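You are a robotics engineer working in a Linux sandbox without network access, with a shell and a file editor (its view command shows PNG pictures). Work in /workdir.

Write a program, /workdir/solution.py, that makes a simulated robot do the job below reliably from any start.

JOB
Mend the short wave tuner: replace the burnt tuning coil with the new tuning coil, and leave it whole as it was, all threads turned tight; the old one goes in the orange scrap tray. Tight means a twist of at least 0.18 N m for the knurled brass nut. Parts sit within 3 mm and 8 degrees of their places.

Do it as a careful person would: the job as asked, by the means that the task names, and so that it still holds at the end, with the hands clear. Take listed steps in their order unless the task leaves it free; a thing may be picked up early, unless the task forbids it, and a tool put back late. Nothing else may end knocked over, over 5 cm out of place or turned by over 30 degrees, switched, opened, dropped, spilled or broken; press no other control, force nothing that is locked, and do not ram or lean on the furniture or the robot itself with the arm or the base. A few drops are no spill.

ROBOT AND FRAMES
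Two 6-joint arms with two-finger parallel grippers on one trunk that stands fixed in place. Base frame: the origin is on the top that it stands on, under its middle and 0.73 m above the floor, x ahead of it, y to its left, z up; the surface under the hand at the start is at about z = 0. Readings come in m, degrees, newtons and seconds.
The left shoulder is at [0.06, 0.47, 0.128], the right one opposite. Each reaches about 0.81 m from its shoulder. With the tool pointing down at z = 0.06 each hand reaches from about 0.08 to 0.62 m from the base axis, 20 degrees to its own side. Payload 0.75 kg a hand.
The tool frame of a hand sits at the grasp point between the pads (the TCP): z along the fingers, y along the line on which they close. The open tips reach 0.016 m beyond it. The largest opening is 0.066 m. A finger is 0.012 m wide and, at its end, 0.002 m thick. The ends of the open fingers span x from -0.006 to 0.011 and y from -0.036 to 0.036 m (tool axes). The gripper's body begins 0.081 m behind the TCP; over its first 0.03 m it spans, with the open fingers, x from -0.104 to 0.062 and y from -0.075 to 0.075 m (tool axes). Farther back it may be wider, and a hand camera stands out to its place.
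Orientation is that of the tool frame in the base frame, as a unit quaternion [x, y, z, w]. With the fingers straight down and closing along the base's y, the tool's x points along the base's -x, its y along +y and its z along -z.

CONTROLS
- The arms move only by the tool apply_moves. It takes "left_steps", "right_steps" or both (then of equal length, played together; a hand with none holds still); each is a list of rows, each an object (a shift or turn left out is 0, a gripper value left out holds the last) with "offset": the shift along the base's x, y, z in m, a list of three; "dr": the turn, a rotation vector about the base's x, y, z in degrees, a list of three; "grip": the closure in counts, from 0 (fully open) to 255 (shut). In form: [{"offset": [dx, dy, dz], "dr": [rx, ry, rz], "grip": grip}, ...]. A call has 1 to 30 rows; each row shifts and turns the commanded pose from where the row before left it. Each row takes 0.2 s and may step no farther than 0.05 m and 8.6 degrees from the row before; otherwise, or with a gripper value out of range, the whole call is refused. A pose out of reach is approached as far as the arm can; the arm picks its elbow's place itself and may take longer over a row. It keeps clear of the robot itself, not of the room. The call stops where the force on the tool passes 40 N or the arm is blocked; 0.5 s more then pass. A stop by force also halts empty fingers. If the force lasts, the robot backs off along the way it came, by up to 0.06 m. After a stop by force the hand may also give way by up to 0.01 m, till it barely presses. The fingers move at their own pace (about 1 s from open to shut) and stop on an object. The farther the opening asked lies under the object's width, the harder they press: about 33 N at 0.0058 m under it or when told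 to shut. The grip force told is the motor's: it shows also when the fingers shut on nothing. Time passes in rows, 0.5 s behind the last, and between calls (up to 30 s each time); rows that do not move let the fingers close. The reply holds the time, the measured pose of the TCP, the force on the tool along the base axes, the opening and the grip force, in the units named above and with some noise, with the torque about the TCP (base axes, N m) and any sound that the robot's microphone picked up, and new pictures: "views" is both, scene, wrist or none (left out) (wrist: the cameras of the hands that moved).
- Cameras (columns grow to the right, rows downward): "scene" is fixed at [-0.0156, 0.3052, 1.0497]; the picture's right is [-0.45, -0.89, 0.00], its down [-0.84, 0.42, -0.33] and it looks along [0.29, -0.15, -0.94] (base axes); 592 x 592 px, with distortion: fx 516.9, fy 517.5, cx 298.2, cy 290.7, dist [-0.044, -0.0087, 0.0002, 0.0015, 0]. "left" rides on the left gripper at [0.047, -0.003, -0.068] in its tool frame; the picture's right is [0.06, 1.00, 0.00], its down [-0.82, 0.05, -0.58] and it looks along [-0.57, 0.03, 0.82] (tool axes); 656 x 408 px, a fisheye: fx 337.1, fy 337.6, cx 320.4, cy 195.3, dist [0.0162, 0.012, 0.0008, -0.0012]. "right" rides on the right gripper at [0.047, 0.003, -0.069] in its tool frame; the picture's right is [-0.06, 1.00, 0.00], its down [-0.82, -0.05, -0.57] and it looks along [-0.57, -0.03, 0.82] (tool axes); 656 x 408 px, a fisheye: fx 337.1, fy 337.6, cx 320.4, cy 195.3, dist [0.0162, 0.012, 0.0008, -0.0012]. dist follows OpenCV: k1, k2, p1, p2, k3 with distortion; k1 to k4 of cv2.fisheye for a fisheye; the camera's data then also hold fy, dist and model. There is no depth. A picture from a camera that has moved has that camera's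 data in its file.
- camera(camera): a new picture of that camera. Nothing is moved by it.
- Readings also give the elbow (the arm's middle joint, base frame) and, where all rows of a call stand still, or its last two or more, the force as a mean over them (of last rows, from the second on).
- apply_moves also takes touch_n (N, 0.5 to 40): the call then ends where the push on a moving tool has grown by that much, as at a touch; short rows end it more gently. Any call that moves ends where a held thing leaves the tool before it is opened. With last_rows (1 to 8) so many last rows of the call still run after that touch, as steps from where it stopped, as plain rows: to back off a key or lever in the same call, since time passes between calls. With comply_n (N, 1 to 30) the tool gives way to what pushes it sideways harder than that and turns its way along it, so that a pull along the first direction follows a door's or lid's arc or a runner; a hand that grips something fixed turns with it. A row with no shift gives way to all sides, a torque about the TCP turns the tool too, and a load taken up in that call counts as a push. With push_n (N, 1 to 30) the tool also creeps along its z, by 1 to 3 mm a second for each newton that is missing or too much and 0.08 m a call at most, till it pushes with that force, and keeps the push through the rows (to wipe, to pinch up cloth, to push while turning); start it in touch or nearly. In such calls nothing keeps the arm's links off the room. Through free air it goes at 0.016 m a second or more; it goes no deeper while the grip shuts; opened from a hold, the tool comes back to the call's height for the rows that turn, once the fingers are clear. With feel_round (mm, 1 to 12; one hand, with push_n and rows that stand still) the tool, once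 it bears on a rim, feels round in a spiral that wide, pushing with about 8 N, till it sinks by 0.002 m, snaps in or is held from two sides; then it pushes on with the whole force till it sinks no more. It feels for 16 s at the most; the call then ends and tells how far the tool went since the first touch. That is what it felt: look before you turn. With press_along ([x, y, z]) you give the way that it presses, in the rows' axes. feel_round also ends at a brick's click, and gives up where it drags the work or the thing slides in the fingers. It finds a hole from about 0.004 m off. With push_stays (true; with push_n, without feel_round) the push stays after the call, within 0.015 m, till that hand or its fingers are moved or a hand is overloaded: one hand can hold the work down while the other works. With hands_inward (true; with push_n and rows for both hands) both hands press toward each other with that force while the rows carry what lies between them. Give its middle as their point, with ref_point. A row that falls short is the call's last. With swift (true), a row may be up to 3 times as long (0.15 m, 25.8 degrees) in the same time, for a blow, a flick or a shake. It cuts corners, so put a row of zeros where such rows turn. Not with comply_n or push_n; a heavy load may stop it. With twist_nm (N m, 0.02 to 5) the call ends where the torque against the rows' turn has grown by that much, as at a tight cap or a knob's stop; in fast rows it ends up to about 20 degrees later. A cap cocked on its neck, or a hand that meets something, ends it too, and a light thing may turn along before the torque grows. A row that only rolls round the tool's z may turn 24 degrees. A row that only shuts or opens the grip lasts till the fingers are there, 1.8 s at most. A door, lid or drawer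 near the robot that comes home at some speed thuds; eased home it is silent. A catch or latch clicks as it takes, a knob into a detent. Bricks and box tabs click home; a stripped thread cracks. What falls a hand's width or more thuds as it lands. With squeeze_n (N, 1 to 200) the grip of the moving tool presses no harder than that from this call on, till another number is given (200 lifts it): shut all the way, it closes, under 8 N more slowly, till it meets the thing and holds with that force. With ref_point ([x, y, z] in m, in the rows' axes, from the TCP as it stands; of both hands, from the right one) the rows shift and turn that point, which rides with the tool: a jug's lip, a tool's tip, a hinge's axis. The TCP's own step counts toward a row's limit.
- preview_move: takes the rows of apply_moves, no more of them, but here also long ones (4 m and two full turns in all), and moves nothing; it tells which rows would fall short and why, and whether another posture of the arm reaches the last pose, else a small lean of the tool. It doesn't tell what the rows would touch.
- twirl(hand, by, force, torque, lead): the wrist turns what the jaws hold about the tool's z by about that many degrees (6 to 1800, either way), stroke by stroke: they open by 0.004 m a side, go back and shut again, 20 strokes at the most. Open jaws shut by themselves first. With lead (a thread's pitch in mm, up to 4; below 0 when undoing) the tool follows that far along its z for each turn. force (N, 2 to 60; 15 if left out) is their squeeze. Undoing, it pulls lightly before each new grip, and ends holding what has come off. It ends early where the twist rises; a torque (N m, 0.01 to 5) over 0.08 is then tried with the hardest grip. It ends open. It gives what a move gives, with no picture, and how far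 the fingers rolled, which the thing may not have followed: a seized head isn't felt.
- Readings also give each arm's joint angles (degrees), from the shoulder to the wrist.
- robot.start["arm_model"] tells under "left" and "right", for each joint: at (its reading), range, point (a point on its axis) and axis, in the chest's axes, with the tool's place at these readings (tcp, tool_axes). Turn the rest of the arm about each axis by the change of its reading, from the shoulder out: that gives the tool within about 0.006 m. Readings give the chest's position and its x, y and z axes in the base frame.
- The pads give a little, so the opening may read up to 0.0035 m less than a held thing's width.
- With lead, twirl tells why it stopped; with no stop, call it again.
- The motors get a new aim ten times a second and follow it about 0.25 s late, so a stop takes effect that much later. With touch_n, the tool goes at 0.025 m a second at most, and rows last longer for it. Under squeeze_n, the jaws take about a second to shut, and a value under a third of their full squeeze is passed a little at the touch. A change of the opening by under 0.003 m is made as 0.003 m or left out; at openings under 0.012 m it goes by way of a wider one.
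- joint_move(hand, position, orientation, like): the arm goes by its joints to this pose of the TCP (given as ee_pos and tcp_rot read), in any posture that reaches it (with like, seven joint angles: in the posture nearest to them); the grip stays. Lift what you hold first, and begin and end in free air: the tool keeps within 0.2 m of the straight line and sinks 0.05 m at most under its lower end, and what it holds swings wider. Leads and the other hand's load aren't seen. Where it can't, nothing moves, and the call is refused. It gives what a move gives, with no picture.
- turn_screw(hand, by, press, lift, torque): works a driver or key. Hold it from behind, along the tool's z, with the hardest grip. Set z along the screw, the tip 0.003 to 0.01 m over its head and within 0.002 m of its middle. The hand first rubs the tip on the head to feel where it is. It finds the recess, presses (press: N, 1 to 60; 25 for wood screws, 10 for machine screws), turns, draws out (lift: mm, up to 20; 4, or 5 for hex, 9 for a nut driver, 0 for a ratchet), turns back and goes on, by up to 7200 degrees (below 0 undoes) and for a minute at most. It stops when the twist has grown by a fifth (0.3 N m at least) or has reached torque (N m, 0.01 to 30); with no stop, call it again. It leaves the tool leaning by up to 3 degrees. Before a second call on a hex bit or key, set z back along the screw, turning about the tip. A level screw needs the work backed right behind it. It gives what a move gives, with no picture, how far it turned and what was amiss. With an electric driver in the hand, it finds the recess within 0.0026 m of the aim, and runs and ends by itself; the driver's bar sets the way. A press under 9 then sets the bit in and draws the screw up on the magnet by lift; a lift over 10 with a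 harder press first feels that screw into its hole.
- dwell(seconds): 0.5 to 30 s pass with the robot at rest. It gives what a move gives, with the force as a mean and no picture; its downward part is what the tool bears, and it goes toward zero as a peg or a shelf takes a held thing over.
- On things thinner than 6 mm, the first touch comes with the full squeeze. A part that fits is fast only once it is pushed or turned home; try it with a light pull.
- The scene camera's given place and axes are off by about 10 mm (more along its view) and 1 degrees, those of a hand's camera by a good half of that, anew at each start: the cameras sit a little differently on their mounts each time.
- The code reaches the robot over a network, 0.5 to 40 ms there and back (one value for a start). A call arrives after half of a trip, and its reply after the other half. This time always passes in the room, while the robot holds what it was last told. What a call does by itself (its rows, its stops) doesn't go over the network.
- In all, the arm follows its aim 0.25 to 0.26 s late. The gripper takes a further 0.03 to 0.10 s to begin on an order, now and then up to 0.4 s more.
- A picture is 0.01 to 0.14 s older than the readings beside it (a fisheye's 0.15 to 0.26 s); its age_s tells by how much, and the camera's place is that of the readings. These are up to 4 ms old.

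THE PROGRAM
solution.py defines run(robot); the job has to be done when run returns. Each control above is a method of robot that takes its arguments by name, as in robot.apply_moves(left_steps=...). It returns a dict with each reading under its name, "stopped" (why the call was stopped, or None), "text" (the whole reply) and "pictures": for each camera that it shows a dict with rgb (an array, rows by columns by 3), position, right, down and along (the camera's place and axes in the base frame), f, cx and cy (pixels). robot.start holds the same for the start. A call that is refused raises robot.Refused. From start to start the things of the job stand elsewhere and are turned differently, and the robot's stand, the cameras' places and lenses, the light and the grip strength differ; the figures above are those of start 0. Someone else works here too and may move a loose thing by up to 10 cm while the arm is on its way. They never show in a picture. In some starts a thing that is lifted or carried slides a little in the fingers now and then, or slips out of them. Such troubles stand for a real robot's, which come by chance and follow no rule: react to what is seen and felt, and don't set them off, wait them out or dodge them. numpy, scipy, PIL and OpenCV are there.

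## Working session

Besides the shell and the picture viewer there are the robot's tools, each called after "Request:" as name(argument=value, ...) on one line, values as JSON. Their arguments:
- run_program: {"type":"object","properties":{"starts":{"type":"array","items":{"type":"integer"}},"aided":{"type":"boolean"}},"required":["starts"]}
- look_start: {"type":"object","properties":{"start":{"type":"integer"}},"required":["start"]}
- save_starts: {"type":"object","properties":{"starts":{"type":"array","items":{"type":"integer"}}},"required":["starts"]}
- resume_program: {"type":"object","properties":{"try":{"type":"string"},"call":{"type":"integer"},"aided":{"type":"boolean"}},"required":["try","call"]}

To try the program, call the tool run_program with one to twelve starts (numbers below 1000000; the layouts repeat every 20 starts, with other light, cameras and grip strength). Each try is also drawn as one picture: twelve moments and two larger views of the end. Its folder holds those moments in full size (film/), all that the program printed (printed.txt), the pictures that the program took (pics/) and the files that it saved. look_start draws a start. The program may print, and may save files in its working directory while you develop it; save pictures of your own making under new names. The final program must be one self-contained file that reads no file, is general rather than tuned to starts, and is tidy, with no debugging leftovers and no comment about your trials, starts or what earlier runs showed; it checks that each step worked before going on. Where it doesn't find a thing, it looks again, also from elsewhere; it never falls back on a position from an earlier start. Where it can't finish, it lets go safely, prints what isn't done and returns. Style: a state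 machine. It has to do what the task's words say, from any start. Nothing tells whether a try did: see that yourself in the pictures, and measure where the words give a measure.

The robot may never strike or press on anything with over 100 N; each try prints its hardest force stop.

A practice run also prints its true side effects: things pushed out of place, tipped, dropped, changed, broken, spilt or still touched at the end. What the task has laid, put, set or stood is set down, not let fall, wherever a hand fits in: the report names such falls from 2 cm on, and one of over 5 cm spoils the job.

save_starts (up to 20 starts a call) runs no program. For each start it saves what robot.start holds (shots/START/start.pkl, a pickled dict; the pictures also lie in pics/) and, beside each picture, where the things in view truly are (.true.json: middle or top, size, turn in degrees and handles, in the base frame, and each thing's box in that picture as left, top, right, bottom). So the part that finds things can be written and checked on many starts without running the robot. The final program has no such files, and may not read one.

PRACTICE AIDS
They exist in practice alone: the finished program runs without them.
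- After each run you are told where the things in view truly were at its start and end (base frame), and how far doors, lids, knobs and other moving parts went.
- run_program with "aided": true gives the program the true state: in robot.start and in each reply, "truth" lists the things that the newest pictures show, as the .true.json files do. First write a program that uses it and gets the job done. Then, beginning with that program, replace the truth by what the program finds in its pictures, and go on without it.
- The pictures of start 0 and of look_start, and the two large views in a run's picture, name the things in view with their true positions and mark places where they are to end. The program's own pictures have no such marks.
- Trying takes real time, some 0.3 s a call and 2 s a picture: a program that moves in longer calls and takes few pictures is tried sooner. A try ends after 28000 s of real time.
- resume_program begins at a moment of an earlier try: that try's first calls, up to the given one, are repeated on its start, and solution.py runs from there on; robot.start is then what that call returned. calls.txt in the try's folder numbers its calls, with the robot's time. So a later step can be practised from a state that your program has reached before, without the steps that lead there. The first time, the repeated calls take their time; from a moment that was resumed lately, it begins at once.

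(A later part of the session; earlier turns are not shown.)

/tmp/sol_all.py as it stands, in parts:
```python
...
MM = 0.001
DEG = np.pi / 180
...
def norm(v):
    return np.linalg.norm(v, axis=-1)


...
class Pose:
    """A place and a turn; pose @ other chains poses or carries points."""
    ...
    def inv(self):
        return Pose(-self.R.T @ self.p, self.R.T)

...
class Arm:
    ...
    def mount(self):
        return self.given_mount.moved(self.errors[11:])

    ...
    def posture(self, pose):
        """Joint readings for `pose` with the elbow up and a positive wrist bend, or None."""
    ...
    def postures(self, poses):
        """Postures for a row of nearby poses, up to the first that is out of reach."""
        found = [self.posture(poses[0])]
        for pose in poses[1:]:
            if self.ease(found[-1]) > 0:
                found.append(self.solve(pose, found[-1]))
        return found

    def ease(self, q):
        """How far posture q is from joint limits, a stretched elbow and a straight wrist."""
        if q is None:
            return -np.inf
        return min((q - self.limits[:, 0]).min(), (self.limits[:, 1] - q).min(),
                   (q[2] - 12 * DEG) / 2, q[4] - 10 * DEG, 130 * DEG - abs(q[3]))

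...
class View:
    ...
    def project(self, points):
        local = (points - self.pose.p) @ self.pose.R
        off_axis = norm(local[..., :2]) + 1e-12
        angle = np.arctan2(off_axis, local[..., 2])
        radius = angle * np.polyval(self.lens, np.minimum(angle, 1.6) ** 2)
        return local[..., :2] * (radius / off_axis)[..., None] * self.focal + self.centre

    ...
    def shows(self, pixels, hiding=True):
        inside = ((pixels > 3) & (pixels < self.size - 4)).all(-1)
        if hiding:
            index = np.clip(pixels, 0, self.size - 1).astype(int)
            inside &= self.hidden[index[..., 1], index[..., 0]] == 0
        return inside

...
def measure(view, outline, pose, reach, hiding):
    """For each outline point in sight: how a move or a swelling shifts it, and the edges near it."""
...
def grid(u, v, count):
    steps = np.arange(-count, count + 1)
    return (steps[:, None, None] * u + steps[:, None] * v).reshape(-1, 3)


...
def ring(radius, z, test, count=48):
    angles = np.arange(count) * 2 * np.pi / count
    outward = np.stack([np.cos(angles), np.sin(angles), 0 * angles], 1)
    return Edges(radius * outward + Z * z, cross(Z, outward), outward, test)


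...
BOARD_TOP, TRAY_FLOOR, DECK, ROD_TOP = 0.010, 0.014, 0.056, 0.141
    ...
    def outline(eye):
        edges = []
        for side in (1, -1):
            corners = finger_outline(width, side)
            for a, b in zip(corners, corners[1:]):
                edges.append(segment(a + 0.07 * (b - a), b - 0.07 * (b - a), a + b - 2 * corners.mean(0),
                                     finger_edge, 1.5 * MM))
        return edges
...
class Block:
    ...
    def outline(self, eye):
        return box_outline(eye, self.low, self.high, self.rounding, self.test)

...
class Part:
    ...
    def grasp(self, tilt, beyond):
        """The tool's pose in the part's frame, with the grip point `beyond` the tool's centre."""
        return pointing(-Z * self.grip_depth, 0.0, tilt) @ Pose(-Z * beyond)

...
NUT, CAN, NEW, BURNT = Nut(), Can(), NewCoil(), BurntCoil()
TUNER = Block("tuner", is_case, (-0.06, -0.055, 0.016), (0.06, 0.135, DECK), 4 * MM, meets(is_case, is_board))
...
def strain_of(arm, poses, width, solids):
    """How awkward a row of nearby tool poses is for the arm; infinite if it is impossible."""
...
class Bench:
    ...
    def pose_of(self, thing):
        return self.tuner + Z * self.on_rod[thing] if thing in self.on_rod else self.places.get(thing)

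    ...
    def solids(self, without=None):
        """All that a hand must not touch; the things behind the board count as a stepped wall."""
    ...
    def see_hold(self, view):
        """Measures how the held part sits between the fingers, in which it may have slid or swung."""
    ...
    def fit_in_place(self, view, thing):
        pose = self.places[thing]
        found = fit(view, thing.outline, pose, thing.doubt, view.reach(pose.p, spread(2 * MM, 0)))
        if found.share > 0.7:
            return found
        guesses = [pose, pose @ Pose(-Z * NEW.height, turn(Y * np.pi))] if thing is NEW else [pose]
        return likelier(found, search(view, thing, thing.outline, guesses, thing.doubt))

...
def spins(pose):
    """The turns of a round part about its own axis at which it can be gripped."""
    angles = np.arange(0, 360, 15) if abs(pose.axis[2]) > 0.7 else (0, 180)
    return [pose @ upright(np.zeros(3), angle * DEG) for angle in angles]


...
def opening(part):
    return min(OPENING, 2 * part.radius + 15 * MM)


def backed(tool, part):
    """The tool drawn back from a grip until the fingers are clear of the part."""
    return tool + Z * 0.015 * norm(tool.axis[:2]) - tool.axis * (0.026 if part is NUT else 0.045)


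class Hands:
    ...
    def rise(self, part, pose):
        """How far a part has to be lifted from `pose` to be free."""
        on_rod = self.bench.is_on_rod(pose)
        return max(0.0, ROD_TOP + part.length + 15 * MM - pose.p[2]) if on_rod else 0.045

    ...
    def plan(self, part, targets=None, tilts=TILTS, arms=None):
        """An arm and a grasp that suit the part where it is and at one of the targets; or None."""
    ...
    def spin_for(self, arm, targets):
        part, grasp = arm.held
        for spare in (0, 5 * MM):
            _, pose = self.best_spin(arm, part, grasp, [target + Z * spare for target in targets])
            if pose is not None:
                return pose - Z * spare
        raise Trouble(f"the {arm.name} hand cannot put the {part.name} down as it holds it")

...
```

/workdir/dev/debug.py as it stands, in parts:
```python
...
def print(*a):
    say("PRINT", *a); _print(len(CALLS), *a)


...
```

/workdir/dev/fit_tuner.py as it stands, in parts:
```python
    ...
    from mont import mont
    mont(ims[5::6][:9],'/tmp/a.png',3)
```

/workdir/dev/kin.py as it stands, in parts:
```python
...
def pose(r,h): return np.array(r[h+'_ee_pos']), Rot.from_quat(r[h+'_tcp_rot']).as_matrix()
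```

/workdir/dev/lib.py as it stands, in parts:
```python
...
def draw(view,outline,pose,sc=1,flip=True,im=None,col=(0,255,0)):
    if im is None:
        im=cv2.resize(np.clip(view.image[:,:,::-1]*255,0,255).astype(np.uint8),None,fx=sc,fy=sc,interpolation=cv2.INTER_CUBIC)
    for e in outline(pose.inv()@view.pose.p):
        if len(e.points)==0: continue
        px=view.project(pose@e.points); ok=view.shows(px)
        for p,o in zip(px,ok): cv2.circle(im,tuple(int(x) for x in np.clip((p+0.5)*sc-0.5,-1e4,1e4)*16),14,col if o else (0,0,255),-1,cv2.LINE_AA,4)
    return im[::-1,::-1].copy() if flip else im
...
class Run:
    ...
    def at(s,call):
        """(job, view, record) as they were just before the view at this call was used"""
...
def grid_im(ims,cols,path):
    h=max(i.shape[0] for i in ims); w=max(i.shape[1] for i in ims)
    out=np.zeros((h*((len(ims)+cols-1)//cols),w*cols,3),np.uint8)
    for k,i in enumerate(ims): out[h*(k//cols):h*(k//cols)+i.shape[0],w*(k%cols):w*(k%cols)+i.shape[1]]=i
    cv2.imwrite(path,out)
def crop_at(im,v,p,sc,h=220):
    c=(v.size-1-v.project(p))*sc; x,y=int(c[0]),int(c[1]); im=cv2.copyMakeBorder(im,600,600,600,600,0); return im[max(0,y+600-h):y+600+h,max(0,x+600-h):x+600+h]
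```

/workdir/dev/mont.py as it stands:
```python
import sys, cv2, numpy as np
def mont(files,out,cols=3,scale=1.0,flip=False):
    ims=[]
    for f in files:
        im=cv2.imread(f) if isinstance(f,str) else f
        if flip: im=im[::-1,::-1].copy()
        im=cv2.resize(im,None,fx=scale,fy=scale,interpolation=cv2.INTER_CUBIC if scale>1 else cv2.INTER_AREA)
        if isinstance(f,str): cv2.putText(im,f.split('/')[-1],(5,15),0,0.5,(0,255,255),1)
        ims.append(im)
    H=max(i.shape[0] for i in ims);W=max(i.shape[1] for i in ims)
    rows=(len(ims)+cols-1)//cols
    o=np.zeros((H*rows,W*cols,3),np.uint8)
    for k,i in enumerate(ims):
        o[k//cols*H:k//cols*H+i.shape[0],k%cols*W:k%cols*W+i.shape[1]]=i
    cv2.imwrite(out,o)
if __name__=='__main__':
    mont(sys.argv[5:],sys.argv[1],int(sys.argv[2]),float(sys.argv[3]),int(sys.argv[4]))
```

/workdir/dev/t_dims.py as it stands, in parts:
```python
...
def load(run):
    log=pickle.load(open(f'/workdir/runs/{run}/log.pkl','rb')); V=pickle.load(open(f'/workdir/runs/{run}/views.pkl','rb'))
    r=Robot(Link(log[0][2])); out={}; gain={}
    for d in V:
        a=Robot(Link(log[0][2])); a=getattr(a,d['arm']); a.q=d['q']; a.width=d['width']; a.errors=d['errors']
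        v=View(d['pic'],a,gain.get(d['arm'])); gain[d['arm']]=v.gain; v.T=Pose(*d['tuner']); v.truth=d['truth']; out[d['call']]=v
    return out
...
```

```bash
cd /workdir; ls shots | head -30; python3 - <<'EOF'
import json,glob
seen={}
for s in range(20):
    for f in glob.glob(f'shots/{s}/**/*.true.json',recursive=True):
        d=json.load(open(f))
        d=d if isinstance(d,list) else d.get('things',d)
        for t in d:
            c=t.get('centre') or t.get('top')
            if c and c[0]<0.25: seen.setdefault(t['name'],set()).add((s,tuple(c)))
print(seen)
f=glob.glob('shots/1/**/*scene*.true.json',recursive=True)[0]
d=json.load(open(f)); d=d if isinstance(d,list) else d.get('things',d)
for t in d: print({k:v for k,v in t.items() if k!='box'})
EOF
```

```text
0
1
10
11
12
13
14
15
16
17
18
19
2
3
4
5
6
7
8
9
{}
{'name': 'screening can', 'centre': [0.345, 0.06, 0.092], 'size': [0.052, 0.053, 0.072], 'yaw': -90.0, 'tilt': 0, 'foot_top_z': [0.056, 0.128]}
{'name': 'new tuning coil', 'centre': [0.339, 0.415, 0.026], 'size': [0.031, 0.033, 0.06], 'yaw': -175.0, 'tilt': 90, 'foot_top_z': [0.01, 0.041]}
{'name': 'knurled brass nut', 'centre': [0.345, 0.06, 0.134], 'size': [0.027, 0.027, 0.013], 'yaw': -90.0, 'tilt': 0, 'foot_top_z': [0.128, 0.141]}
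{'name': 'orange scrap tray', 'top': [0.345, -0.18, 0.014], 'size': [0.122, 0.092], 'yaw': -90.0}
{'name': 'tuner case', 'centre': [0.345, 0.1, 0.076], 'size': [0.19, 0.12, 0.131], 'yaw': -90.0, 'tilt': 0, 'foot_top_z': [0.01, 0.141]}
{'name': 'orange scrap tray', 'centre': [0.345, -0.18, 0.025], 'size': [0.13, 0.1, 0.03], 'yaw': -90.0, 'tilt': 0, 'foot_top_z': [0.01, 0.04]}
{'name': 'tuner repair board', 'centre': [0.365, 0.1, 0.01], 'size': [0.88, 0.33, 0.02], 'yaw': -90.0, 'tilt': 0, 'foot_top_z': [0.0, 0.02]}
{'name': 'tuner leaflet', 'centre': [0.645, 0.328, 0.133], 'size': [0.42, 0.193, 0.265], 'yaw': -90.0, 'tilt': 0, 'foot_top_z': [0.0, 0.265]}
{'name': 'blue antistatic t-shirt', 'centre': [0.635, -0.018, 0.049], 'corners': [[0.72, -0.118, 0.007], [0.698, 0.058, 0.067], [0.546, 0.054, 0.009], [0.562, -0.157, 0.015]], 'top_z': 0.15, 'own_corners': [[0.543, -0.026, 0.01], [0.645, 0.002, 0.007], [0.554, -0.146, 0.017], [0.567, 0.042, 0.006]], 'lies_open': 0.12, 'neck': [0.743, -0.049, 0.01]}
{'name': 'washing basket', 'centre': [0.643, -0.04, 0.06], 'size': [0.3, 0.21, 0.12], 'yaw': -90.0, 'tilt': 0, 'foot_top_z': [0.0, 0.12]}
{'name': 'black measuring lead', 'centre': [0.461, 0.572, 0.002], 'corners': [[0.563, 0.558, 0.007], [0.563, 0.586, 0.007], [0.369, 0.583, 0.002], [0.369, 0.562, 0.002]], 'top_z': 0.007}
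```

```bash
cd /workdir/dev; cat > t_a.py <<'EOF'
from lib import *
ims=[]
r=Run('022_start1')
for call in (369,373,389,392,396,408,411,448,582,586,603,606):
    job,view,rec=r.at(call)
    t=[t for t in (rec['truth'] or []) if 'nut' in t['name']]
    if not t: continue
    c=np.array(t[0]['centre'])
    sc=int(round(20*norm(view.pose.p-c)))+1
    im=draw(view,lambda e:[],Pose(),sc=sc)
    cr=crop_at(im,view,c,sc,150).copy(); cv2.putText(cr,f"{rec['call']} {t[0]['tilt']}",(5,20),0,0.7,(0,0,255),2); ims.append(cr)
grid_im(ims[:12],4,'/tmp/a.png')
EOF
python3 t_a.py
```

```text
(no output)
```

View /tmp/a.png

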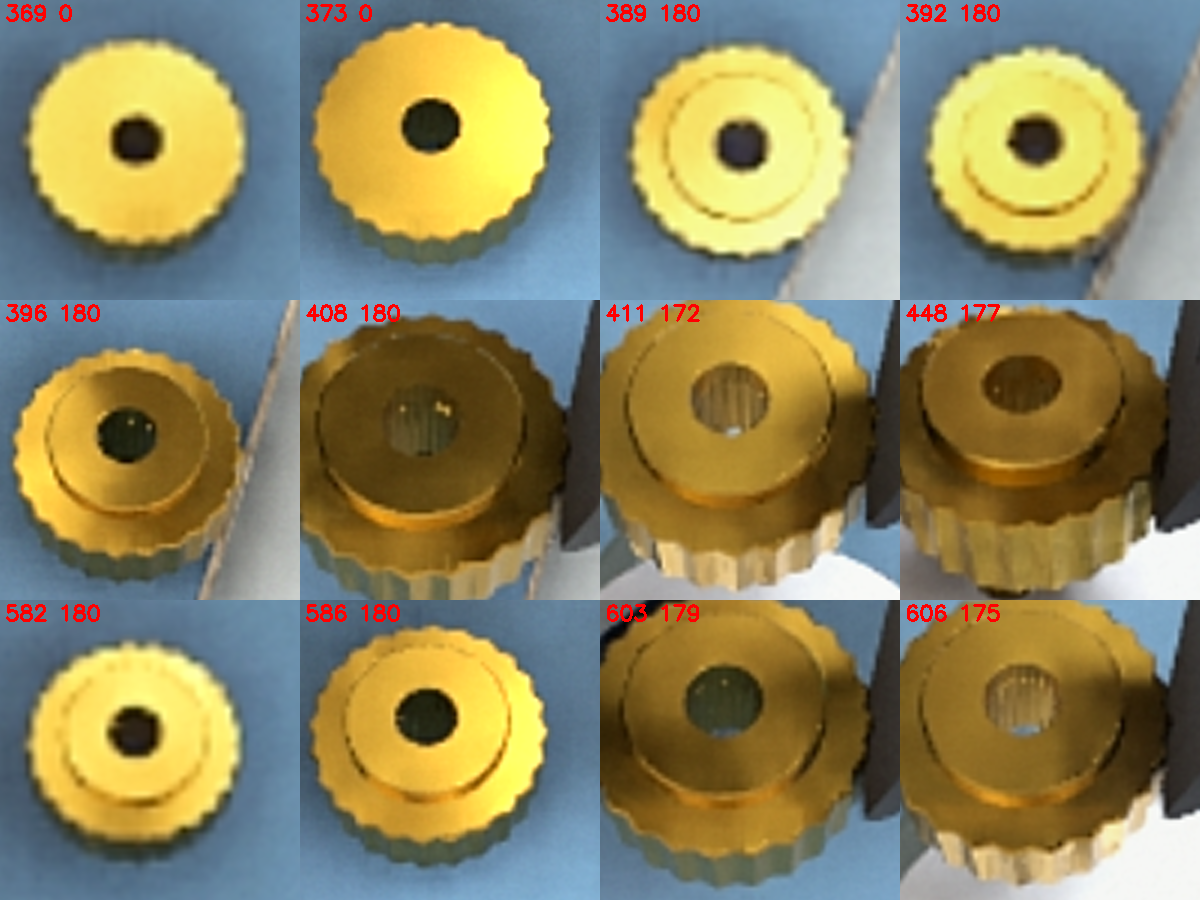

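```bash
cd /workdir/dev; echo E11; ./L 022_start11 240 322 150 | grep -v "roll\|exert\|settle" | head -40; echo E3; grep -n PRINT ../runs/022_start3/log.txt | cut -c1-150; grep PRINT ../runs/022_start4/log.txt ../runs/022_start7/log.txt ../runs/022_start9/log.txt ../runs/022_start8/log.txt -h | cut -c1-150
```

```text
E11
 240   see nut 60/0.83 [241.4 -47.2  23.9]  err [-1.6 -3.7  7.4] tilt 4/0
 240   see can 78/0.59 [ 459.  -142.    82.2]  err [-0.8 -2.1  0.2] tilt 0/0
 240   see scrap tray 89/0.98 [ 344.2 -283.1    0. ]  err [-0.8 -3.1 -0. ] tilt 0/0
 240   see burnt coil 71/0.73 [ 346.5 -312.1   34. ]  err [-2.8 -5.1  3.5] tilt 89/90
 240 STATE lay_on_new_coil
 245   see coil stand 30/1.00 [341.1 237.3  -0. ]  
 245   see new coil 114/0.89 [401.8 254.5  27. ]  err [ 1.2 -1.5  0.5] tilt 89/90
 245 plan new coil ('left', 55, array([ 36.3,  36.5,  79.5,  -9.6,  97. , -19.5]))
 249   see new coil 66/0.76 [460.7 256.3  26.9]  err [ 1.  -0.7  0.4] tilt 89/90
 249 PRINT Trouble in putting the new coil on the rod: the new coil is not where it was
 249 STATE recover
 249 STATE lay_on_new_coil
 254   see new coil 112/0.81 [461.2 256.   27.3]  err [ 1.5 -1.1  0.7] tilt 89/90
 254 plan new coil None
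 254 plan new coil ('left', 125, array([ 16. ,  13. , 122.1,  58.4,  27.4, -89.6]))
 258   see new coil 65/0.49 [459.8 256.7  26. ]  err [ 0.1 -0.4  0.3] tilt 91/90
 261 gripped l w 31.5 up 1.1 tw -0.03 load [112.9 299.6  26.7]
 265   feel 7.0 True 4 l w 31.5 up -2.7 tw 0.00 load [114.3 300.3  34. ]
 268   hold True 8 53/0.56 change [-1.8  0.   2.5  0.1 -1.3  0.2] err [ 1.3 -1.6 -1.2] tilt 89/90
 271   hold True 8 51/0.56 change [ 0.4 -0.   0.4 -0.1 -0.2 -0.1] err [ 0.9 -1.8 -0.3] tilt 89/90
 271   see coil stand 30/0.88 [341. 238.  -0.]  
 274   feel -7.7 False 2 l w 31.2 up 6.0 tw -0.01 load [ 28.8 202.1  25.5]
 274 lowered -0.5 l w 31.2 up 6.0 tw -0.01 load [ 28.8 202.1  25.5]
 277 STATE lay_on_new_coil
 281   see nut 56/0.78 [244.3 -41.2  23.4]  err [1.4 2.9 6.9] tilt 2/0
 281   see can 58/0.44 [ 460.1 -142.8   82.5]  err [ 0.4 -3.5  0.5] tilt 1/0
 281   see new coil 109/0.80 [375.2 157.   27. ]  err [ 1.2 -1.7  0.5] tilt 89/90
 281 plan new coil ('left', -55, array([  36.9,   41.1,   71.6,   20.4,   96.2, -147.8]))
 285   see new coil 61/0.40 None  
 285 PRINT Trouble in putting the new coil on the rod: the new coil is not where it was
 285 STATE recover
 285 STATE lay_on_new_coil
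 290   see nut 59/0.82 [243.7 -42.9  23.9]  err [0.8 1.5 7.5] tilt 4/0
 290   see can 55/0.41 [ 460.  -142.7   82.6]  err [ 0.3 -3.6  0.6] tilt 1/0
 290   see new coil 111/0.82 [375.1 156.9  26.2]  err [ 1.1 -1.6  0.1] tilt 90/90
 290 plan new coil ('left', -55, array([  36.9,   41.7,   71. ,   20.6,   97.1, -148.1]))
 294   see new coil 57/0.37 None  
 294 PRINT Trouble in putting the new coil on the rod: the new coil is not where it was
 294 STATE recover
 294 STATE lay_on_new_coil
E3
188: 255 PRINT Trouble in putting the new coil on the rod: the new coil is not where it was
197: 264 PRINT Trouble in putting the new coil on the rod: the new coil is not where it was
206: 273 PRINT Trouble in putting the new coil on the rod: the new coil is not where it was
641: 781 PRINT The nut took 0.35 N m after 6.1 turns.
647: 789 PRINT The tuner is mended.
 160 PRINT Trouble in taking off the can: the left hand did not get where it had to go
 787 PRINT The nut took 0.30 N m after 6.1 turns.
 795 PRINT The tuner is mended.
 326 PRINT Trouble in pressing the new coil into its socket: no hand can take the new coil where it is
 330 PRINT Trouble in pressing the new coil into its socket: no hand can take the new coil where it is
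 334 PRINT Trouble in pressing the new coil into its socket: no hand can take the new coil where it is
 338 PRINT Trouble in pressing the new coil into its socket: no hand can take the new coil where it is
 342 PRINT Trouble in pressing the new coil into its socket: no hand can take the new coil where it is
 346 PRINT Trouble in pressing the new coil into its socket: no hand can take the new coil where it is
 350 PRINT Trouble in pressing the new coil into its socket: no hand can take the new coil where it is
 886 PRINT The nut took 0.29 N m after 6.1 turns.
 894 PRINT The tuner is mended.
 598 PRINT The nut took 0.34 N m after 1.8 turns.
 608 PRINT Trouble in taking off the nut: no hand can take the nut where it is
1196 PRINT The nut took 0.29 N m after 6.1 turns.
1204 PRINT The tuner is mended.
 284 PRINT Trouble in putting the new coil on the rod: the rod is not to be seen past the held part
 440 PRINT Trouble in putting the nut on the rod: the nut does not come free
 448 PRINT Trouble in getting the hands free and finding what is lost: the nut does not come free
 457 PRINT Trouble in getting the hands free and finding what is lost: the nut does not come free
 463 PRINT Trouble in getting the hands free and finding what is lost: the nut does not come free
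 469 PRINT Trouble in getting the hands free and finding what is lost: the nut does not come free
 477 PRINT Trouble in leaving off: the nut does not come free
 492 PRINT Not done: putting the nut on the rod, and the steps after it.
```

```bash
cd /workdir/dev; ./L 022_start3 250 284 150 | grep "new coil" | grep -v PRINT; cat > t_a.py <<'EOF'
from lib import *
ims=[]
for name,calls in (('022_start11',(258,285,294,303)),('022_start3',(255,264))):
  r=Run(name)
  for call in calls:
    job,view,rec=r.at(call)
    f=job.bench.fit_in_place(view,NEW); print(name,call,f.found,f.share)
    sc=2
    im=cv2.resize(np.clip(view.image[:,:,::-1]*255,0,255).astype(np.uint8),None,fx=sc,fy=sc,interpolation=cv2.INTER_CUBIC)
    for e in NEW.outline(f.pose.inv()@view.pose.p):
        if len(e.points)==0: continue
        rows,off=measure(view,lambda _:[e],f.pose,3,True)
        px=view.project(f.pose@e.points); px=px[view.shows(px)]
        for p,o in zip(px,off):
            cv2.circle(im,tuple(int(x) for x in (p+0.5)*sc),2,(0,255,0) if np.abs(o).min()<1.5 else (255,0,255),-1)
    im=im[::-1,::-1].copy()
    cr=crop_at(im,view,f.pose@(-Z*0.026),sc,210).copy(); cv2.putText(cr,f"{rec['call']}",(5,20),0,0.7,(0,0,255),2); ims.append(cr)
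grid_im(ims[:12],3,'/tmp/a.png')
EOF
python3 t_a.py
```

```text
 251   see new coil 110/0.83 [282.5 214.2  26. ]  err [1.2 2.8 0.2] tilt 90/90
 251 plan new coil ('left', -55, array([  33.8,   18.2,  113.4,   35.2,   69.3, -134.5]))
 255   see new coil 54/0.35 None  
 260   see new coil 119/0.90 [282.4 214.3  26. ]  err [1.  2.9 0.2] tilt 90/90
 260 plan new coil ('left', -55, array([  33.8,   18.3,  113.4,   35.2,   69.4, -134.6]))
 264   see new coil 53/0.34 None  
 269   see new coil 117/0.89 [282.3 214.4  26.1]  err [1.1 2.9 0.1] tilt 90/90
 269 plan new coil ('left', -55, array([  34. ,   17.9,  113.7,   35. ,   68.8, -134. ]))
 273   see new coil 54/0.35 None  
 278   see new coil 120/0.91 [282.4 214.3  26. ]  err [1.1 2.8 0.1] tilt 90/90
 278 plan new coil ('left', -55, array([  33.9,   18.1,  113.5,   35. ,   69.2, -134.4]))
 282   see new coil 62/0.40 [282.9 215.5  27.1]  err [1.6 4.1 0.9] tilt 90/90
022_start11 258 65 0.48507462686567165
022_start11 285 61 0.3961038961038961
022_start11 294 57 0.37012987012987014
022_start11 303 62 0.4025974025974026
022_start3 255 54 0.35064935064935066
022_start3 264 53 0.34415584415584416
```

View /tmp/a.png

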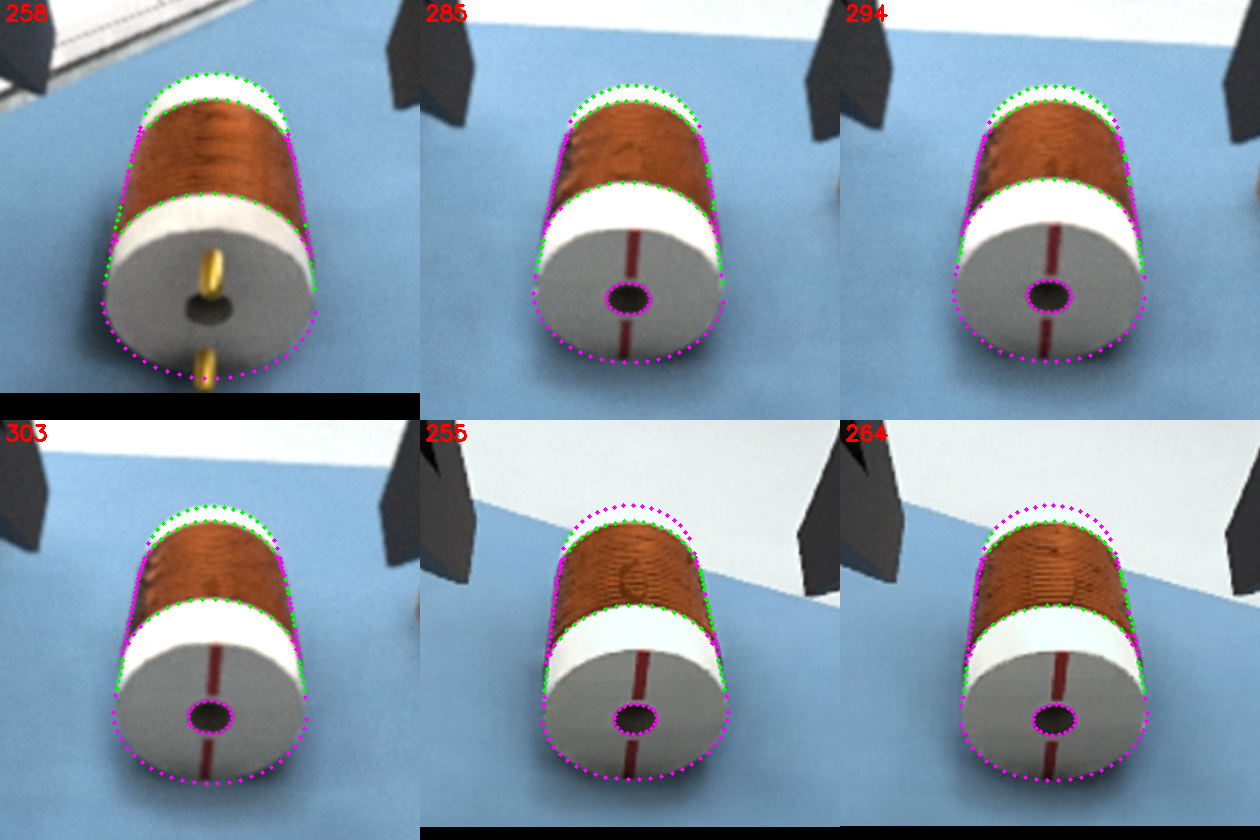

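```bash
cd /workdir/dev; echo C; ./L 022_start9 455 625 150 | grep -v "  roll\|settle" | cut -c1-135| head -60; echo F; ./L 022_start8 272 296 150 | grep -v "  roll\|settle"; cat t_replay.py
```

```text
C
 457   hold True 3 53/0.98 change [-2.5 -0.  -0.1  0.   0.6 -0. ] err [11.2 -0.5  0.7] tilt 1/0
 462   feel -8.1 False 4 r w 23.6 up 6.1 tw -0.04 load [ -1.1  -0.1 153.6]
 474   feel -6.5 True 5 r w 23.6 up -1.9 tw -0.04 load [ -1.3  -0.9 148.1]
 475   feel -7.6 False 1 r w 23.6 up 5.4 tw -0.02 load [ -1.4  -0.9 148. ]
 475 lowered 1.5 r w 23.6 up 5.4 tw -0.02 load [ -1.4  -0.9 148. ]
 476   exert [0. 0. 0.] r w 23.6 up 2.0 tw 0.02 load [ -1.3  -0.9 148. ]
 478 STATE lay_on_nut
 482   tuner True 1 100/0.89 rod moved in view [0.4 0.  0.2] err [12.3  0.5  0. ] tilt 0/0
 482   see nut 63/0.88 [356.8 -40.7 146. ] rod err [11.9  0.3 -0.5] tilt 0/0
 482 STATE tighten_nut
 482 plan nut ('right', 0, array([56.3, 35.9, 51.3, -2.1, 95.4, -4.6]))
 486   tuner True 1 71/0.76 rod moved in view [-0.2  0.   0. ] err [12.2  0.5  0. ] tilt 0/0
 486   see nut 67/0.93 [356.3 -41.  147.2] rod err [11.4 -0.1  0.7] tilt 1/0
 491 gripped r w 23.6 up 0.2 tw -0.06 load [ -1.    0.  147.2]
 492   exert [0. 0. 0.] r w 23.6 up -0.0 tw 0.03 load [ -1.1   0.  147.3]
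 496   tuner True 1 49/0.66 rod moved in view [-0.  -0.8  0.1] err [12.  -0.2  0. ] tilt 0/0
 496   see nut 60/0.83 [355.9 -41.2 147.6] rod err [12.  -0.1  1.1] tilt 1/0
 497 gripped r w 23.6 up 0.4 tw -0.07 load [ -2.6  -0.1 147.6]
 498   exert [-0. -0. -1.] r w 23.6 up 0.1 tw 0.05 load [ -3.1  -0.8 147.4]
 532   exert [0. 0. 0.] r w 23.6 up 0.1 tw 0.01 load [ -1.4  -1.8 146.4]
 536   tuner True 1 52/0.68 rod moved in view [-0.3 -0.1  0.1] err [11.6 -0.3  0. ] tilt 0/0
 536   see nut 63/0.88 [356.  -41.2 147.1] rod err [11.2 -0.2  0.6] tilt 1/0
 542 gripped r w 25.5 up 2.8 tw -0.06 load [ -0.7   0.2 147.1]
 543   exert [-0. -0. -1.] r w 25.5 up 1.4 tw -0.03 load [ -0.6   0.2 147.2]
 578   exert [0. 0. 0.] r w 25.5 up 0.7 tw -0.02 load [ -1.    0.6 146.1]
 582   tuner True 1 49/0.66 rod moved in view [0.  0.4 0.1] err [11.8  0.1  0. ] tilt 0/0
 582   see nut 61/0.85 [355.9 -40.9 145.8] rod err [11.   0.1  0.3] tilt 1/0
 584 gripped r w 23.6 up 0.3 tw 0.05 load [ -1.2  -0.4 145.8]
 585   exert [-0. -0. -1.] r w 23.6 up 1.9 tw 0.01 load [ -1.2  -0.4 145.9]
 598 PRINT The nut took 0.34 N m after 1.8 turns.
 599   exert [0. 0. 0.] r w 23.6 up 1.2 tw -0.05 load [ -1.    0.2 145.6]
 601 STATE check_work
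 605   tuner True 1 94/0.86 rod moved in view [0.2 0.2 0.1] err [12.1  0.2  0. ] tilt 0/0
 605   see nut 65/0.90 [356.6 -41.  144.1] rod err [11.6  0.  -1.4] tilt 0/0
 605 STATE take_off_nut
 608   tuner True 1 96/0.89 rod moved in view [ 0.2 -0.  -0.1] err [12.1  0.2  0. ] tilt 0/0
 608   see nut 64/0.89 [356.6 -41.1 143.9] rod err [11.7 -0.1 -1.6] tilt 1/0
 608 plan nut None
 608 PRINT Trouble in taking off the nut: no hand can take the nut where it is
 608 STATE recover
 608 STATE take_off_nut
 612   tuner True 1 98/0.90 rod moved in view [ 0.1 -0.2  0. ] err [12.2 -0.   0. ] tilt 0/0
 612   see nut 62/0.86 [356.5 -41.2 144.4] rod err [11.6 -0.2 -1.1] tilt 0/0
 612 plan nut ('right', 0, array([56.3, 35.7, 51.9, -2. , 95. , -4.6]))
 616   tuner True 1 74/0.79 rod moved in view [-0.4 -0.5 -0.1] err [11.7 -0.7  0. ] tilt 0/0
 616   see nut 62/0.86 [355.8 -41.7 145.4] rod err [10.8 -0.7 -0.1] tilt 1/0
 618 gripped r w 25.1 up -1.2 tw 0.01 load [ -2.2  -1.3 145.4]
 619   exert [0. 0. 0.] r w 25.1 up 3.7 tw 0.03 load [ -2.2  -1.4 145.3]
 623   tuner True 1 37/0.67 rod moved in view [-0.4  0.   0.1] err [11.4 -0.7  0. ] tilt 0/0
 623   see nut 60/0.83 [355.7 -41.3 145.6] rod err [10.7 -0.3  0.1] tilt 0/0
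F
 275   see new coil 89/0.69 [284.6 245.1  26.3]  err [-1.1 -0.8  0.1] tilt 90/90
 278 gripped l w 31.5 up 1.8 tw 0.04 load [-58.7 188.8  25.6]
 281   feel 7.0 True 3 l w 31.5 up -0.3 tw -0.00 load [-58.2 187.7  33.3]
 284   hold True 8 54/0.56 change [ 0.   0.1  0.4  0.1  0.7 -0.2] err [-1.  -0.7 -0.3] tilt 89/90
 284 PRINT Trouble in putting the new coil on the rod: the rod is not to be seen past the held part
 284 STATE recover
 288   hold True 8 62/0.64 change [-0.1  0.1  0.2  0.1  0.2 -0.2] err [-0.5 -2.   0.7] tilt 91/91
 292   feel -10.8 False 3 l w 31.5 up 8.3 tw -0.05 load [-31.7 219.5  25.8]
 292 lowered -0.2 l w 31.5 up 8.3 tw -0.05 load [-31.7 219.5  25.8]
 293   exert [0. 0. 0.] l w 31.5 up -0.8 tw -0.01 load [-32.1 219.5  25.9]
 295 STATE lay_on_new_coil
"""re-run see/see_hold on saved views, compare with truth (relative to tuner error)"""
from lib import *
import sys,re,time
TRUE={NUT:"knurled brass nut",CAN:"screening can",NEW:"new tuning coil",BURNT:"burnt tuning coil",TRAY:"orange scrap tray",TUNER:"tuner case",STAND:""}
L=[]; _pl=plausible
def plausible(f): L.append(f); return _pl(f)
import lib; lib.plausible=plausible
def err(rec,thing,pose):
    t=[t for t in rec['truth'] or [] if t['name']==TRUE[thing] and 'centre' in t]
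    if not t or pose is None: return ''
    t=t[0]; c=pose@(-Z*thing.length/2) if isinstance(thing,Part) else pose@np.array([0,0.04*(thing is TUNER),t['centre'][2]])
    return f"{np.round((c-t['centre'])*1e3,1)} tilt {np.arccos(np.clip(pose.axis[2],-1,1))/DEG:.0f}/{t['tilt']}"
run=sys.argv[1]; r=Run(run); lo,hi=(int(x) for x in sys.argv[2:4]) if len(sys.argv)>2 else (0,9999)
todo={}
for l in open(f'/workdir/runs/{run}/log.txt'):
    m=re.match(r' *(\d+) +(tuner|hold|see (?:nut|can|new coil|burnt coil|scrap tray))',l)
    if m and lo<=int(m[1])<=hi and int(m[1])>0: todo.setdefault(int(m[1]),[]).append(m[2])
for c,what in todo.items():
    job,v,rec=r.at(c); b=job.bench; b.survey.covariance*=0.02; b.board=np.array([[.2,-.5],[.53,.5]])
    for w in what:
        t0=time.process_time()
        if w=='tuner': b.see_tuner(v); continue
        if w=='hold': p=v.arm.held.part; ok=b.see_hold(v); print(c,'hold',p.name,ok,L[-1].found,round(L[-1].share,2),err(rec,p,load_pose(v.arm)),round(time.process_time()-t0,1))
        else:
            t=PARTS[w[4:]]; p=b.see(v,t); print(c,w,'rod' if t in b.on_rod else '',L[-1].found,round(L[-1].share,2),None if p is None else (err(rec,t,p),round(p.p[2]*1e3,1)),round(time.process_time()-t0,1))
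```

```bash
cd /workdir/dev; cat > t_b.py <<'EOF'
from lib import *
import os
for name in sorted(os.listdir('/workdir/runs')):
    if not os.path.exists(f'/workdir/runs/{name}/views.pkl') or name<'015': continue
    try: r=Run(name)
    except Exception as e: continue
    last={}; touched=set(); out=[]
    for v in r.views:
        if v.get('held'): touched.add(v['held'][0].split()[0])
        for t in v.get('truth') or []:
            if 'centre' not in t or not any(k in t['name'] for k in ('nut','can','coil','tray','case')): continue
            c=np.array(t['centre']); n=t['name']
            key=[k for k in ('nut','can','new','burnt','tray','case') if k in n]
            if not key: continue
            key=key[0]
            if n in last and norm((c-last[n])[:2])>0.015 and key not in touched: out.append((v['call'],key,(last[n]*1e3).round(),(c*1e3).round()))
            if not(v.get('held') and v['held'][0].split()[0]==key): touched.discard(key)
            last[n]=c
    print(name,out[:4])
EOF
python3 t_b.py
```

```text
015_start0 []
015_start2 []
016_start0 []
016_start2 [(484, 'can', array([344., -42.,  92.]), array([368., -41.,  92.])), (484, 'new', array([344., -41.,  88.]), array([368., -41.,  88.])), (484, 'nut', array([344., -41., 140.]), array([368., -41., 134.])), (484, 'case', array([345.,  -1.,  76.]), array([369.,  -1.,  76.]))]
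018_start0 []
018_start2 []
018_start5 []
019_start0 []
019_start10 []
019_start16 [(295, 'new', array([343., 261.,  26.]), array([361., 252.,  26.]))]
019_start2 []
022_start1 [(389, 'nut', array([238.,  63.,  17.]), array([213.,  87.,  17.]))]
022_start11 [(249, 'new', array([384., 281.,  26.]), array([443., 282.,  26.]))]
022_start3 []
022_start4 []
022_start6 []
022_start7 []
022_start8 []
022_start9 []
```

```bash
cd /workdir/dev; ./L 022_start8 262 274 150 | grep plan;  cat > t_b.py <<'EOF'
from lib import *
r=Run('022_start9'); job,view,rec=r.at(612); b=job.bench; b.board=np.array([[.2,-.5],[.54,.5]])
print({k.name:v for k,v in b.on_rod.items()},{k.name:v.p for k,v in b.places.items()})
print(job.plan(NUT,tilts=[0]))
arm=job.robot.right; g=NUT.grasp(0,NUT.beyonds[0])
for sp in spins(b.pose_of(NUT))[::3]:
    t=sp@g; P=[t,backed(t,NUT),t+Z*job.rise(NUT,sp)]; qs=arm.postures(P); print([None if q is None else round(arm.ease(q)/DEG) for q in qs], strain_of(arm,P,opening(NUT),b.solids(NUT)))
r=Run('022_start7'); job,view,rec=r.at(330); b=job.bench; b.board=np.array([[.2,-.5],[.54,.5]])
print(b.tuner.p,{k.name:v for k,v in b.on_rod.items()},{k.name:v.p for k,v in b.places.items()})
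arm=job.robot.left; g=NEW.grasp(0,NEW.beyonds[0])
for sp in spins(b.pose_of(NEW))[::6]:
    t=sp@g; P=[t,backed(t,NEW),t+Z*job.rise(NEW,sp)]; qs=arm.postures(P); print([None if q is None else round(arm.ease(q)/DEG) for q in qs], strain_of(arm,P,opening(NEW),b.solids(NEW)))
r=Run('022_start8'); job,view,rec=r.at(284); b=job.bench; b.board=np.array([[.2,-.5],[.54,.5]]); b.see_hold(view); arm=view.arm
spun=job.spin_for(arm,[b.tuner+Z*NEW.loose]); tool=spun@arm.held.grasp+Z*job.rise(NEW,spun)
tuner=b.tuner; solids=b.solids()
rod = tuner @ np.vstack([ring(6 * MM, z, None, 6).points for z in (ROD_TOP, ROD_TOP - 10 * MM)])
case = tuner @ np.vstack([edges.points for edges in TUNER.outline(tuner.inv() @ (tool @ arm.mount.p))])
print(arm.posture(tool)/DEG)
n=0
for shift in sorted(grid(X * 0.012, Y * 0.012, 9), key=norm):
    sf = view.tool @ (tool + shift).inv()
    if view.shows(view.project(sf @ rod)).all():
        n+=1
        if n%6==0: print(shift*1e3, view.shows(view.project(sf @ case)).sum(), strain_of(arm, [tool + shift], arm.width, solids))
EOF
python3 t_b.py
```

```text
 271 plan new coil ('left', 62, array([ 59.7,   9.3, 123. , -32.9,  59.1, -54.3]))
{'new coil': np.float64(0.1184963824785643), 'can': np.float64(0.13366723844547096), 'nut': np.float64(0.14391436326092333)} {'coil stand': array([ 0.35,  0.24, -0.  ]), 'scrap tray': array([ 0.36, -0.28, -0.  ]), 'burnt coil': array([ 0.36, -0.31,  0.03])}
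None
[20, 17, 17] inf
[20, 17, 17] inf
[20, 17, 17] inf
[20, 17, 17] inf
[20, 17, 17] inf
[5, 5, 5] inf
[20, 17, 17] inf
[20, 17, 17] inf
[0.35 0.01 0.  ] {'new coil': np.float64(0.12662956788843135)} {'coil stand': array([ 0.34,  0.29, -0.  ]), 'nut': array([0.24, 0.01, 0.02]), 'can': array([ 0.46, -0.09,  0.08]), 'scrap tray': array([ 0.35, -0.23,  0.  ]), 'burnt coil': array([ 0.35, -0.24,  0.03])}
[19, 14, None] inf
[20, 14, 1] inf
[20, 14, 1] inf
[19, 14, None] inf
[ 77.34  36.29  62.02 -62.53 100.44 106.29]
[-12. -84.  -0.] 1 inf
[-48. -84.  -0.] 16 inf
[-96.  36.   0.] 0 inf
[   0. -108.    0.] 15 inf
[  24. -108.    0.] 7 inf
[-108.   48.    0.] 0 inf
[-108.   72.    0.] 0 inf
```

```bash
cd /workdir/dev; ./L 022_start9 355 432 150 | grep -v "  roll\|settle" | cut -c1-135| head -60; grep -h "lowered" ../runs/022_start*/log.txt ../runs/019*/log.txt | grep "w 5[12]" | grep " 1[23][0-9]\.*[0-9]* *\]" | cut -c1-100;  grep -h "see can.*rod" ../runs/022_start9/log.txt | cut -c1-120
```

```text
 356   hold True 8 64/0.68 change [-0.3  0.   0.4 -0.1 -0.6  0. ] err [11.8  0.1  1.3] tilt 1/1
 356   tuner True 1 79/0.95 rod moved in view [ 1.2  0.9 -0.9] err [12.1  1.5  0. ] tilt 0/0
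 360   hold True 8 56/0.60 change [-2.8 -0.3 -0.8 -0.5  5.7  0. ] err [10.5 -0.4  1.5] tilt 4/4
 372   feel -8.9 False 5 r w 52.8 up 4.6 tw 0.01 load [ -0.6   0.1 143.5]
 383   feel -8.1 False 6 r w 52.8 up 7.0 tw -0.03 load [  2.6   0.3 145.4]
 391   feel -7.3 True 6 r w 52.8 up -0.7 tw -0.02 load [ -0.9   0.9 138.1]
 393   feel -11.2 False 1 r w 52.8 up 6.1 tw -0.02 load [ -1.1   0.8 133.4]
 393 lowered 5.4 r w 52.8 up 6.1 tw -0.02 load [ -1.1   0.8 133.4]
 394   exert [0. 0. 0.] r w 52.8 up 0.3 tw -0.00 load [ -1.1   0.7 133.3]
 396 STATE put_on_can
 399   tuner True 1 109/0.87 rod moved in view [-0.3 -0.7  0.3] err [11.7  0.4  0. ] tilt 0/0
 399   see can 80/0.63 [356.2 -40.5 133.7] rod err [10.9 -1.1  1.7] tilt 2/3
 399 STATE lay_on_nut
 402   see nut 58/0.81 [251.6 -43.4  23.3]  err [11.5  1.5 -0.2] tilt 1/0
 402 plan nut ('right', 0, array([ 66.9,  30.1,  85.4,  -2.4,  68.2, -68.8]))
 406   see nut 55/0.76 [250.5 -43.5  23. ]  err [10.5  1.5 -0.5] tilt 0/0
 410 gripped r w 25.1 up 2.1 tw 0.06 load [-105.9   -4.2   23. ]
 416   feel 7.0 True 6 r w 25.1 up -1.7 tw 0.08 load [-106.4   -4.2   31.4]
 419   hold True 3 49/0.88 change [-0.7  0.1 -0.7 -0.   0.6  0. ] err [10.3  0.8  1.1] tilt 1/1
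 422   hold True 3 53/0.95 change [ 0.2  0.  -0.2 -0.1  0.1  0. ] err [10.9  0.3  1.4] tilt 0/1
 422   tuner True 1 71/0.89 rod moved in view [-0.1  0.1 -0. ] err [12.   0.6  0. ] tilt 0/0
 426   hold True 3 51/0.91 change [ 0.  -0.  -0.  -0.4 -0.2  0. ] err [10.9  0.3  0.7] tilt 0/1
 360 lowered 1.2 l w 52.6 up 4.5 tw -0.02 load [  0.5   0.9 129.2]
 413 lowered 0.8 r w 52.5 up 5.1 tw 0.03 load [ -0.4  -0.7 128.8]
 410 lowered 1.4 r w 52.6 up 5.3 tw -0.03 load [ -1.1  -0.4 129.4]
 411 lowered 0.8 l w 52.8 up 4.8 tw 0.02 load [ -1.1   0.5 128.8]
 375 lowered 1.2 r w 52.3 up 7.6 tw -0.04 load [  0.6  -0.8 129.2]
 478 lowered 2.4 r w 52.5 up 5.3 tw 0.01 load [ -1.1   1.9 130.4]
 416 lowered 0.4 l w 51.7 up 6.4 tw -0.01 load [  0.    1.8 128.4]
 393 lowered 5.4 r w 52.8 up 6.1 tw -0.02 load [ -1.1   0.8 133.4]
 765 lowered 5.0 r w 52.8 up 4.9 tw 0.02 load [ -0.3  -0.6 133. ]
 378 lowered 4.3 l w 52.6 up 6.0 tw -0.01 load [  0.3   0.1 132.3]
 401 lowered 0.3 r w 52.8 up 6.4 tw -0.02 load [ -0.2  -0.7 128.3]
 410 lowered 1.0 l w 52.4 up 8.5 tw 0.04 load [ -0.4   0.4 129. ]
 415 lowered -0.2 r w 51.7 up 5.8 tw 0.05 load [ -0.6  -0.3 127.8]
 150   see can 79/0.62 [355.7 -39.8 128.5] rod err [10.4  0.4  0.5] tilt 0/0
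 153   see can 78/0.62 [355.5 -39.7 128.4] rod err [10.3  0.5  0.5] tilt 0/0
 399   see can 80/0.63 [356.2 -40.5 133.7] rod err [10.9 -1.1  1.7] tilt 2/3
 686   see can 78/0.62 [355.7 -40.3 133.4] rod err [10.7 -1.   1.4] tilt 2/3
 689   see can 78/0.63 [355.4 -40.1 132.8] rod err [10.5 -0.2  0.9] tilt 3/3
 771   see can 79/0.63 [354.5 -41.8 128.6] rod err [10.5 -0.7  0.6] tilt 0/0
```

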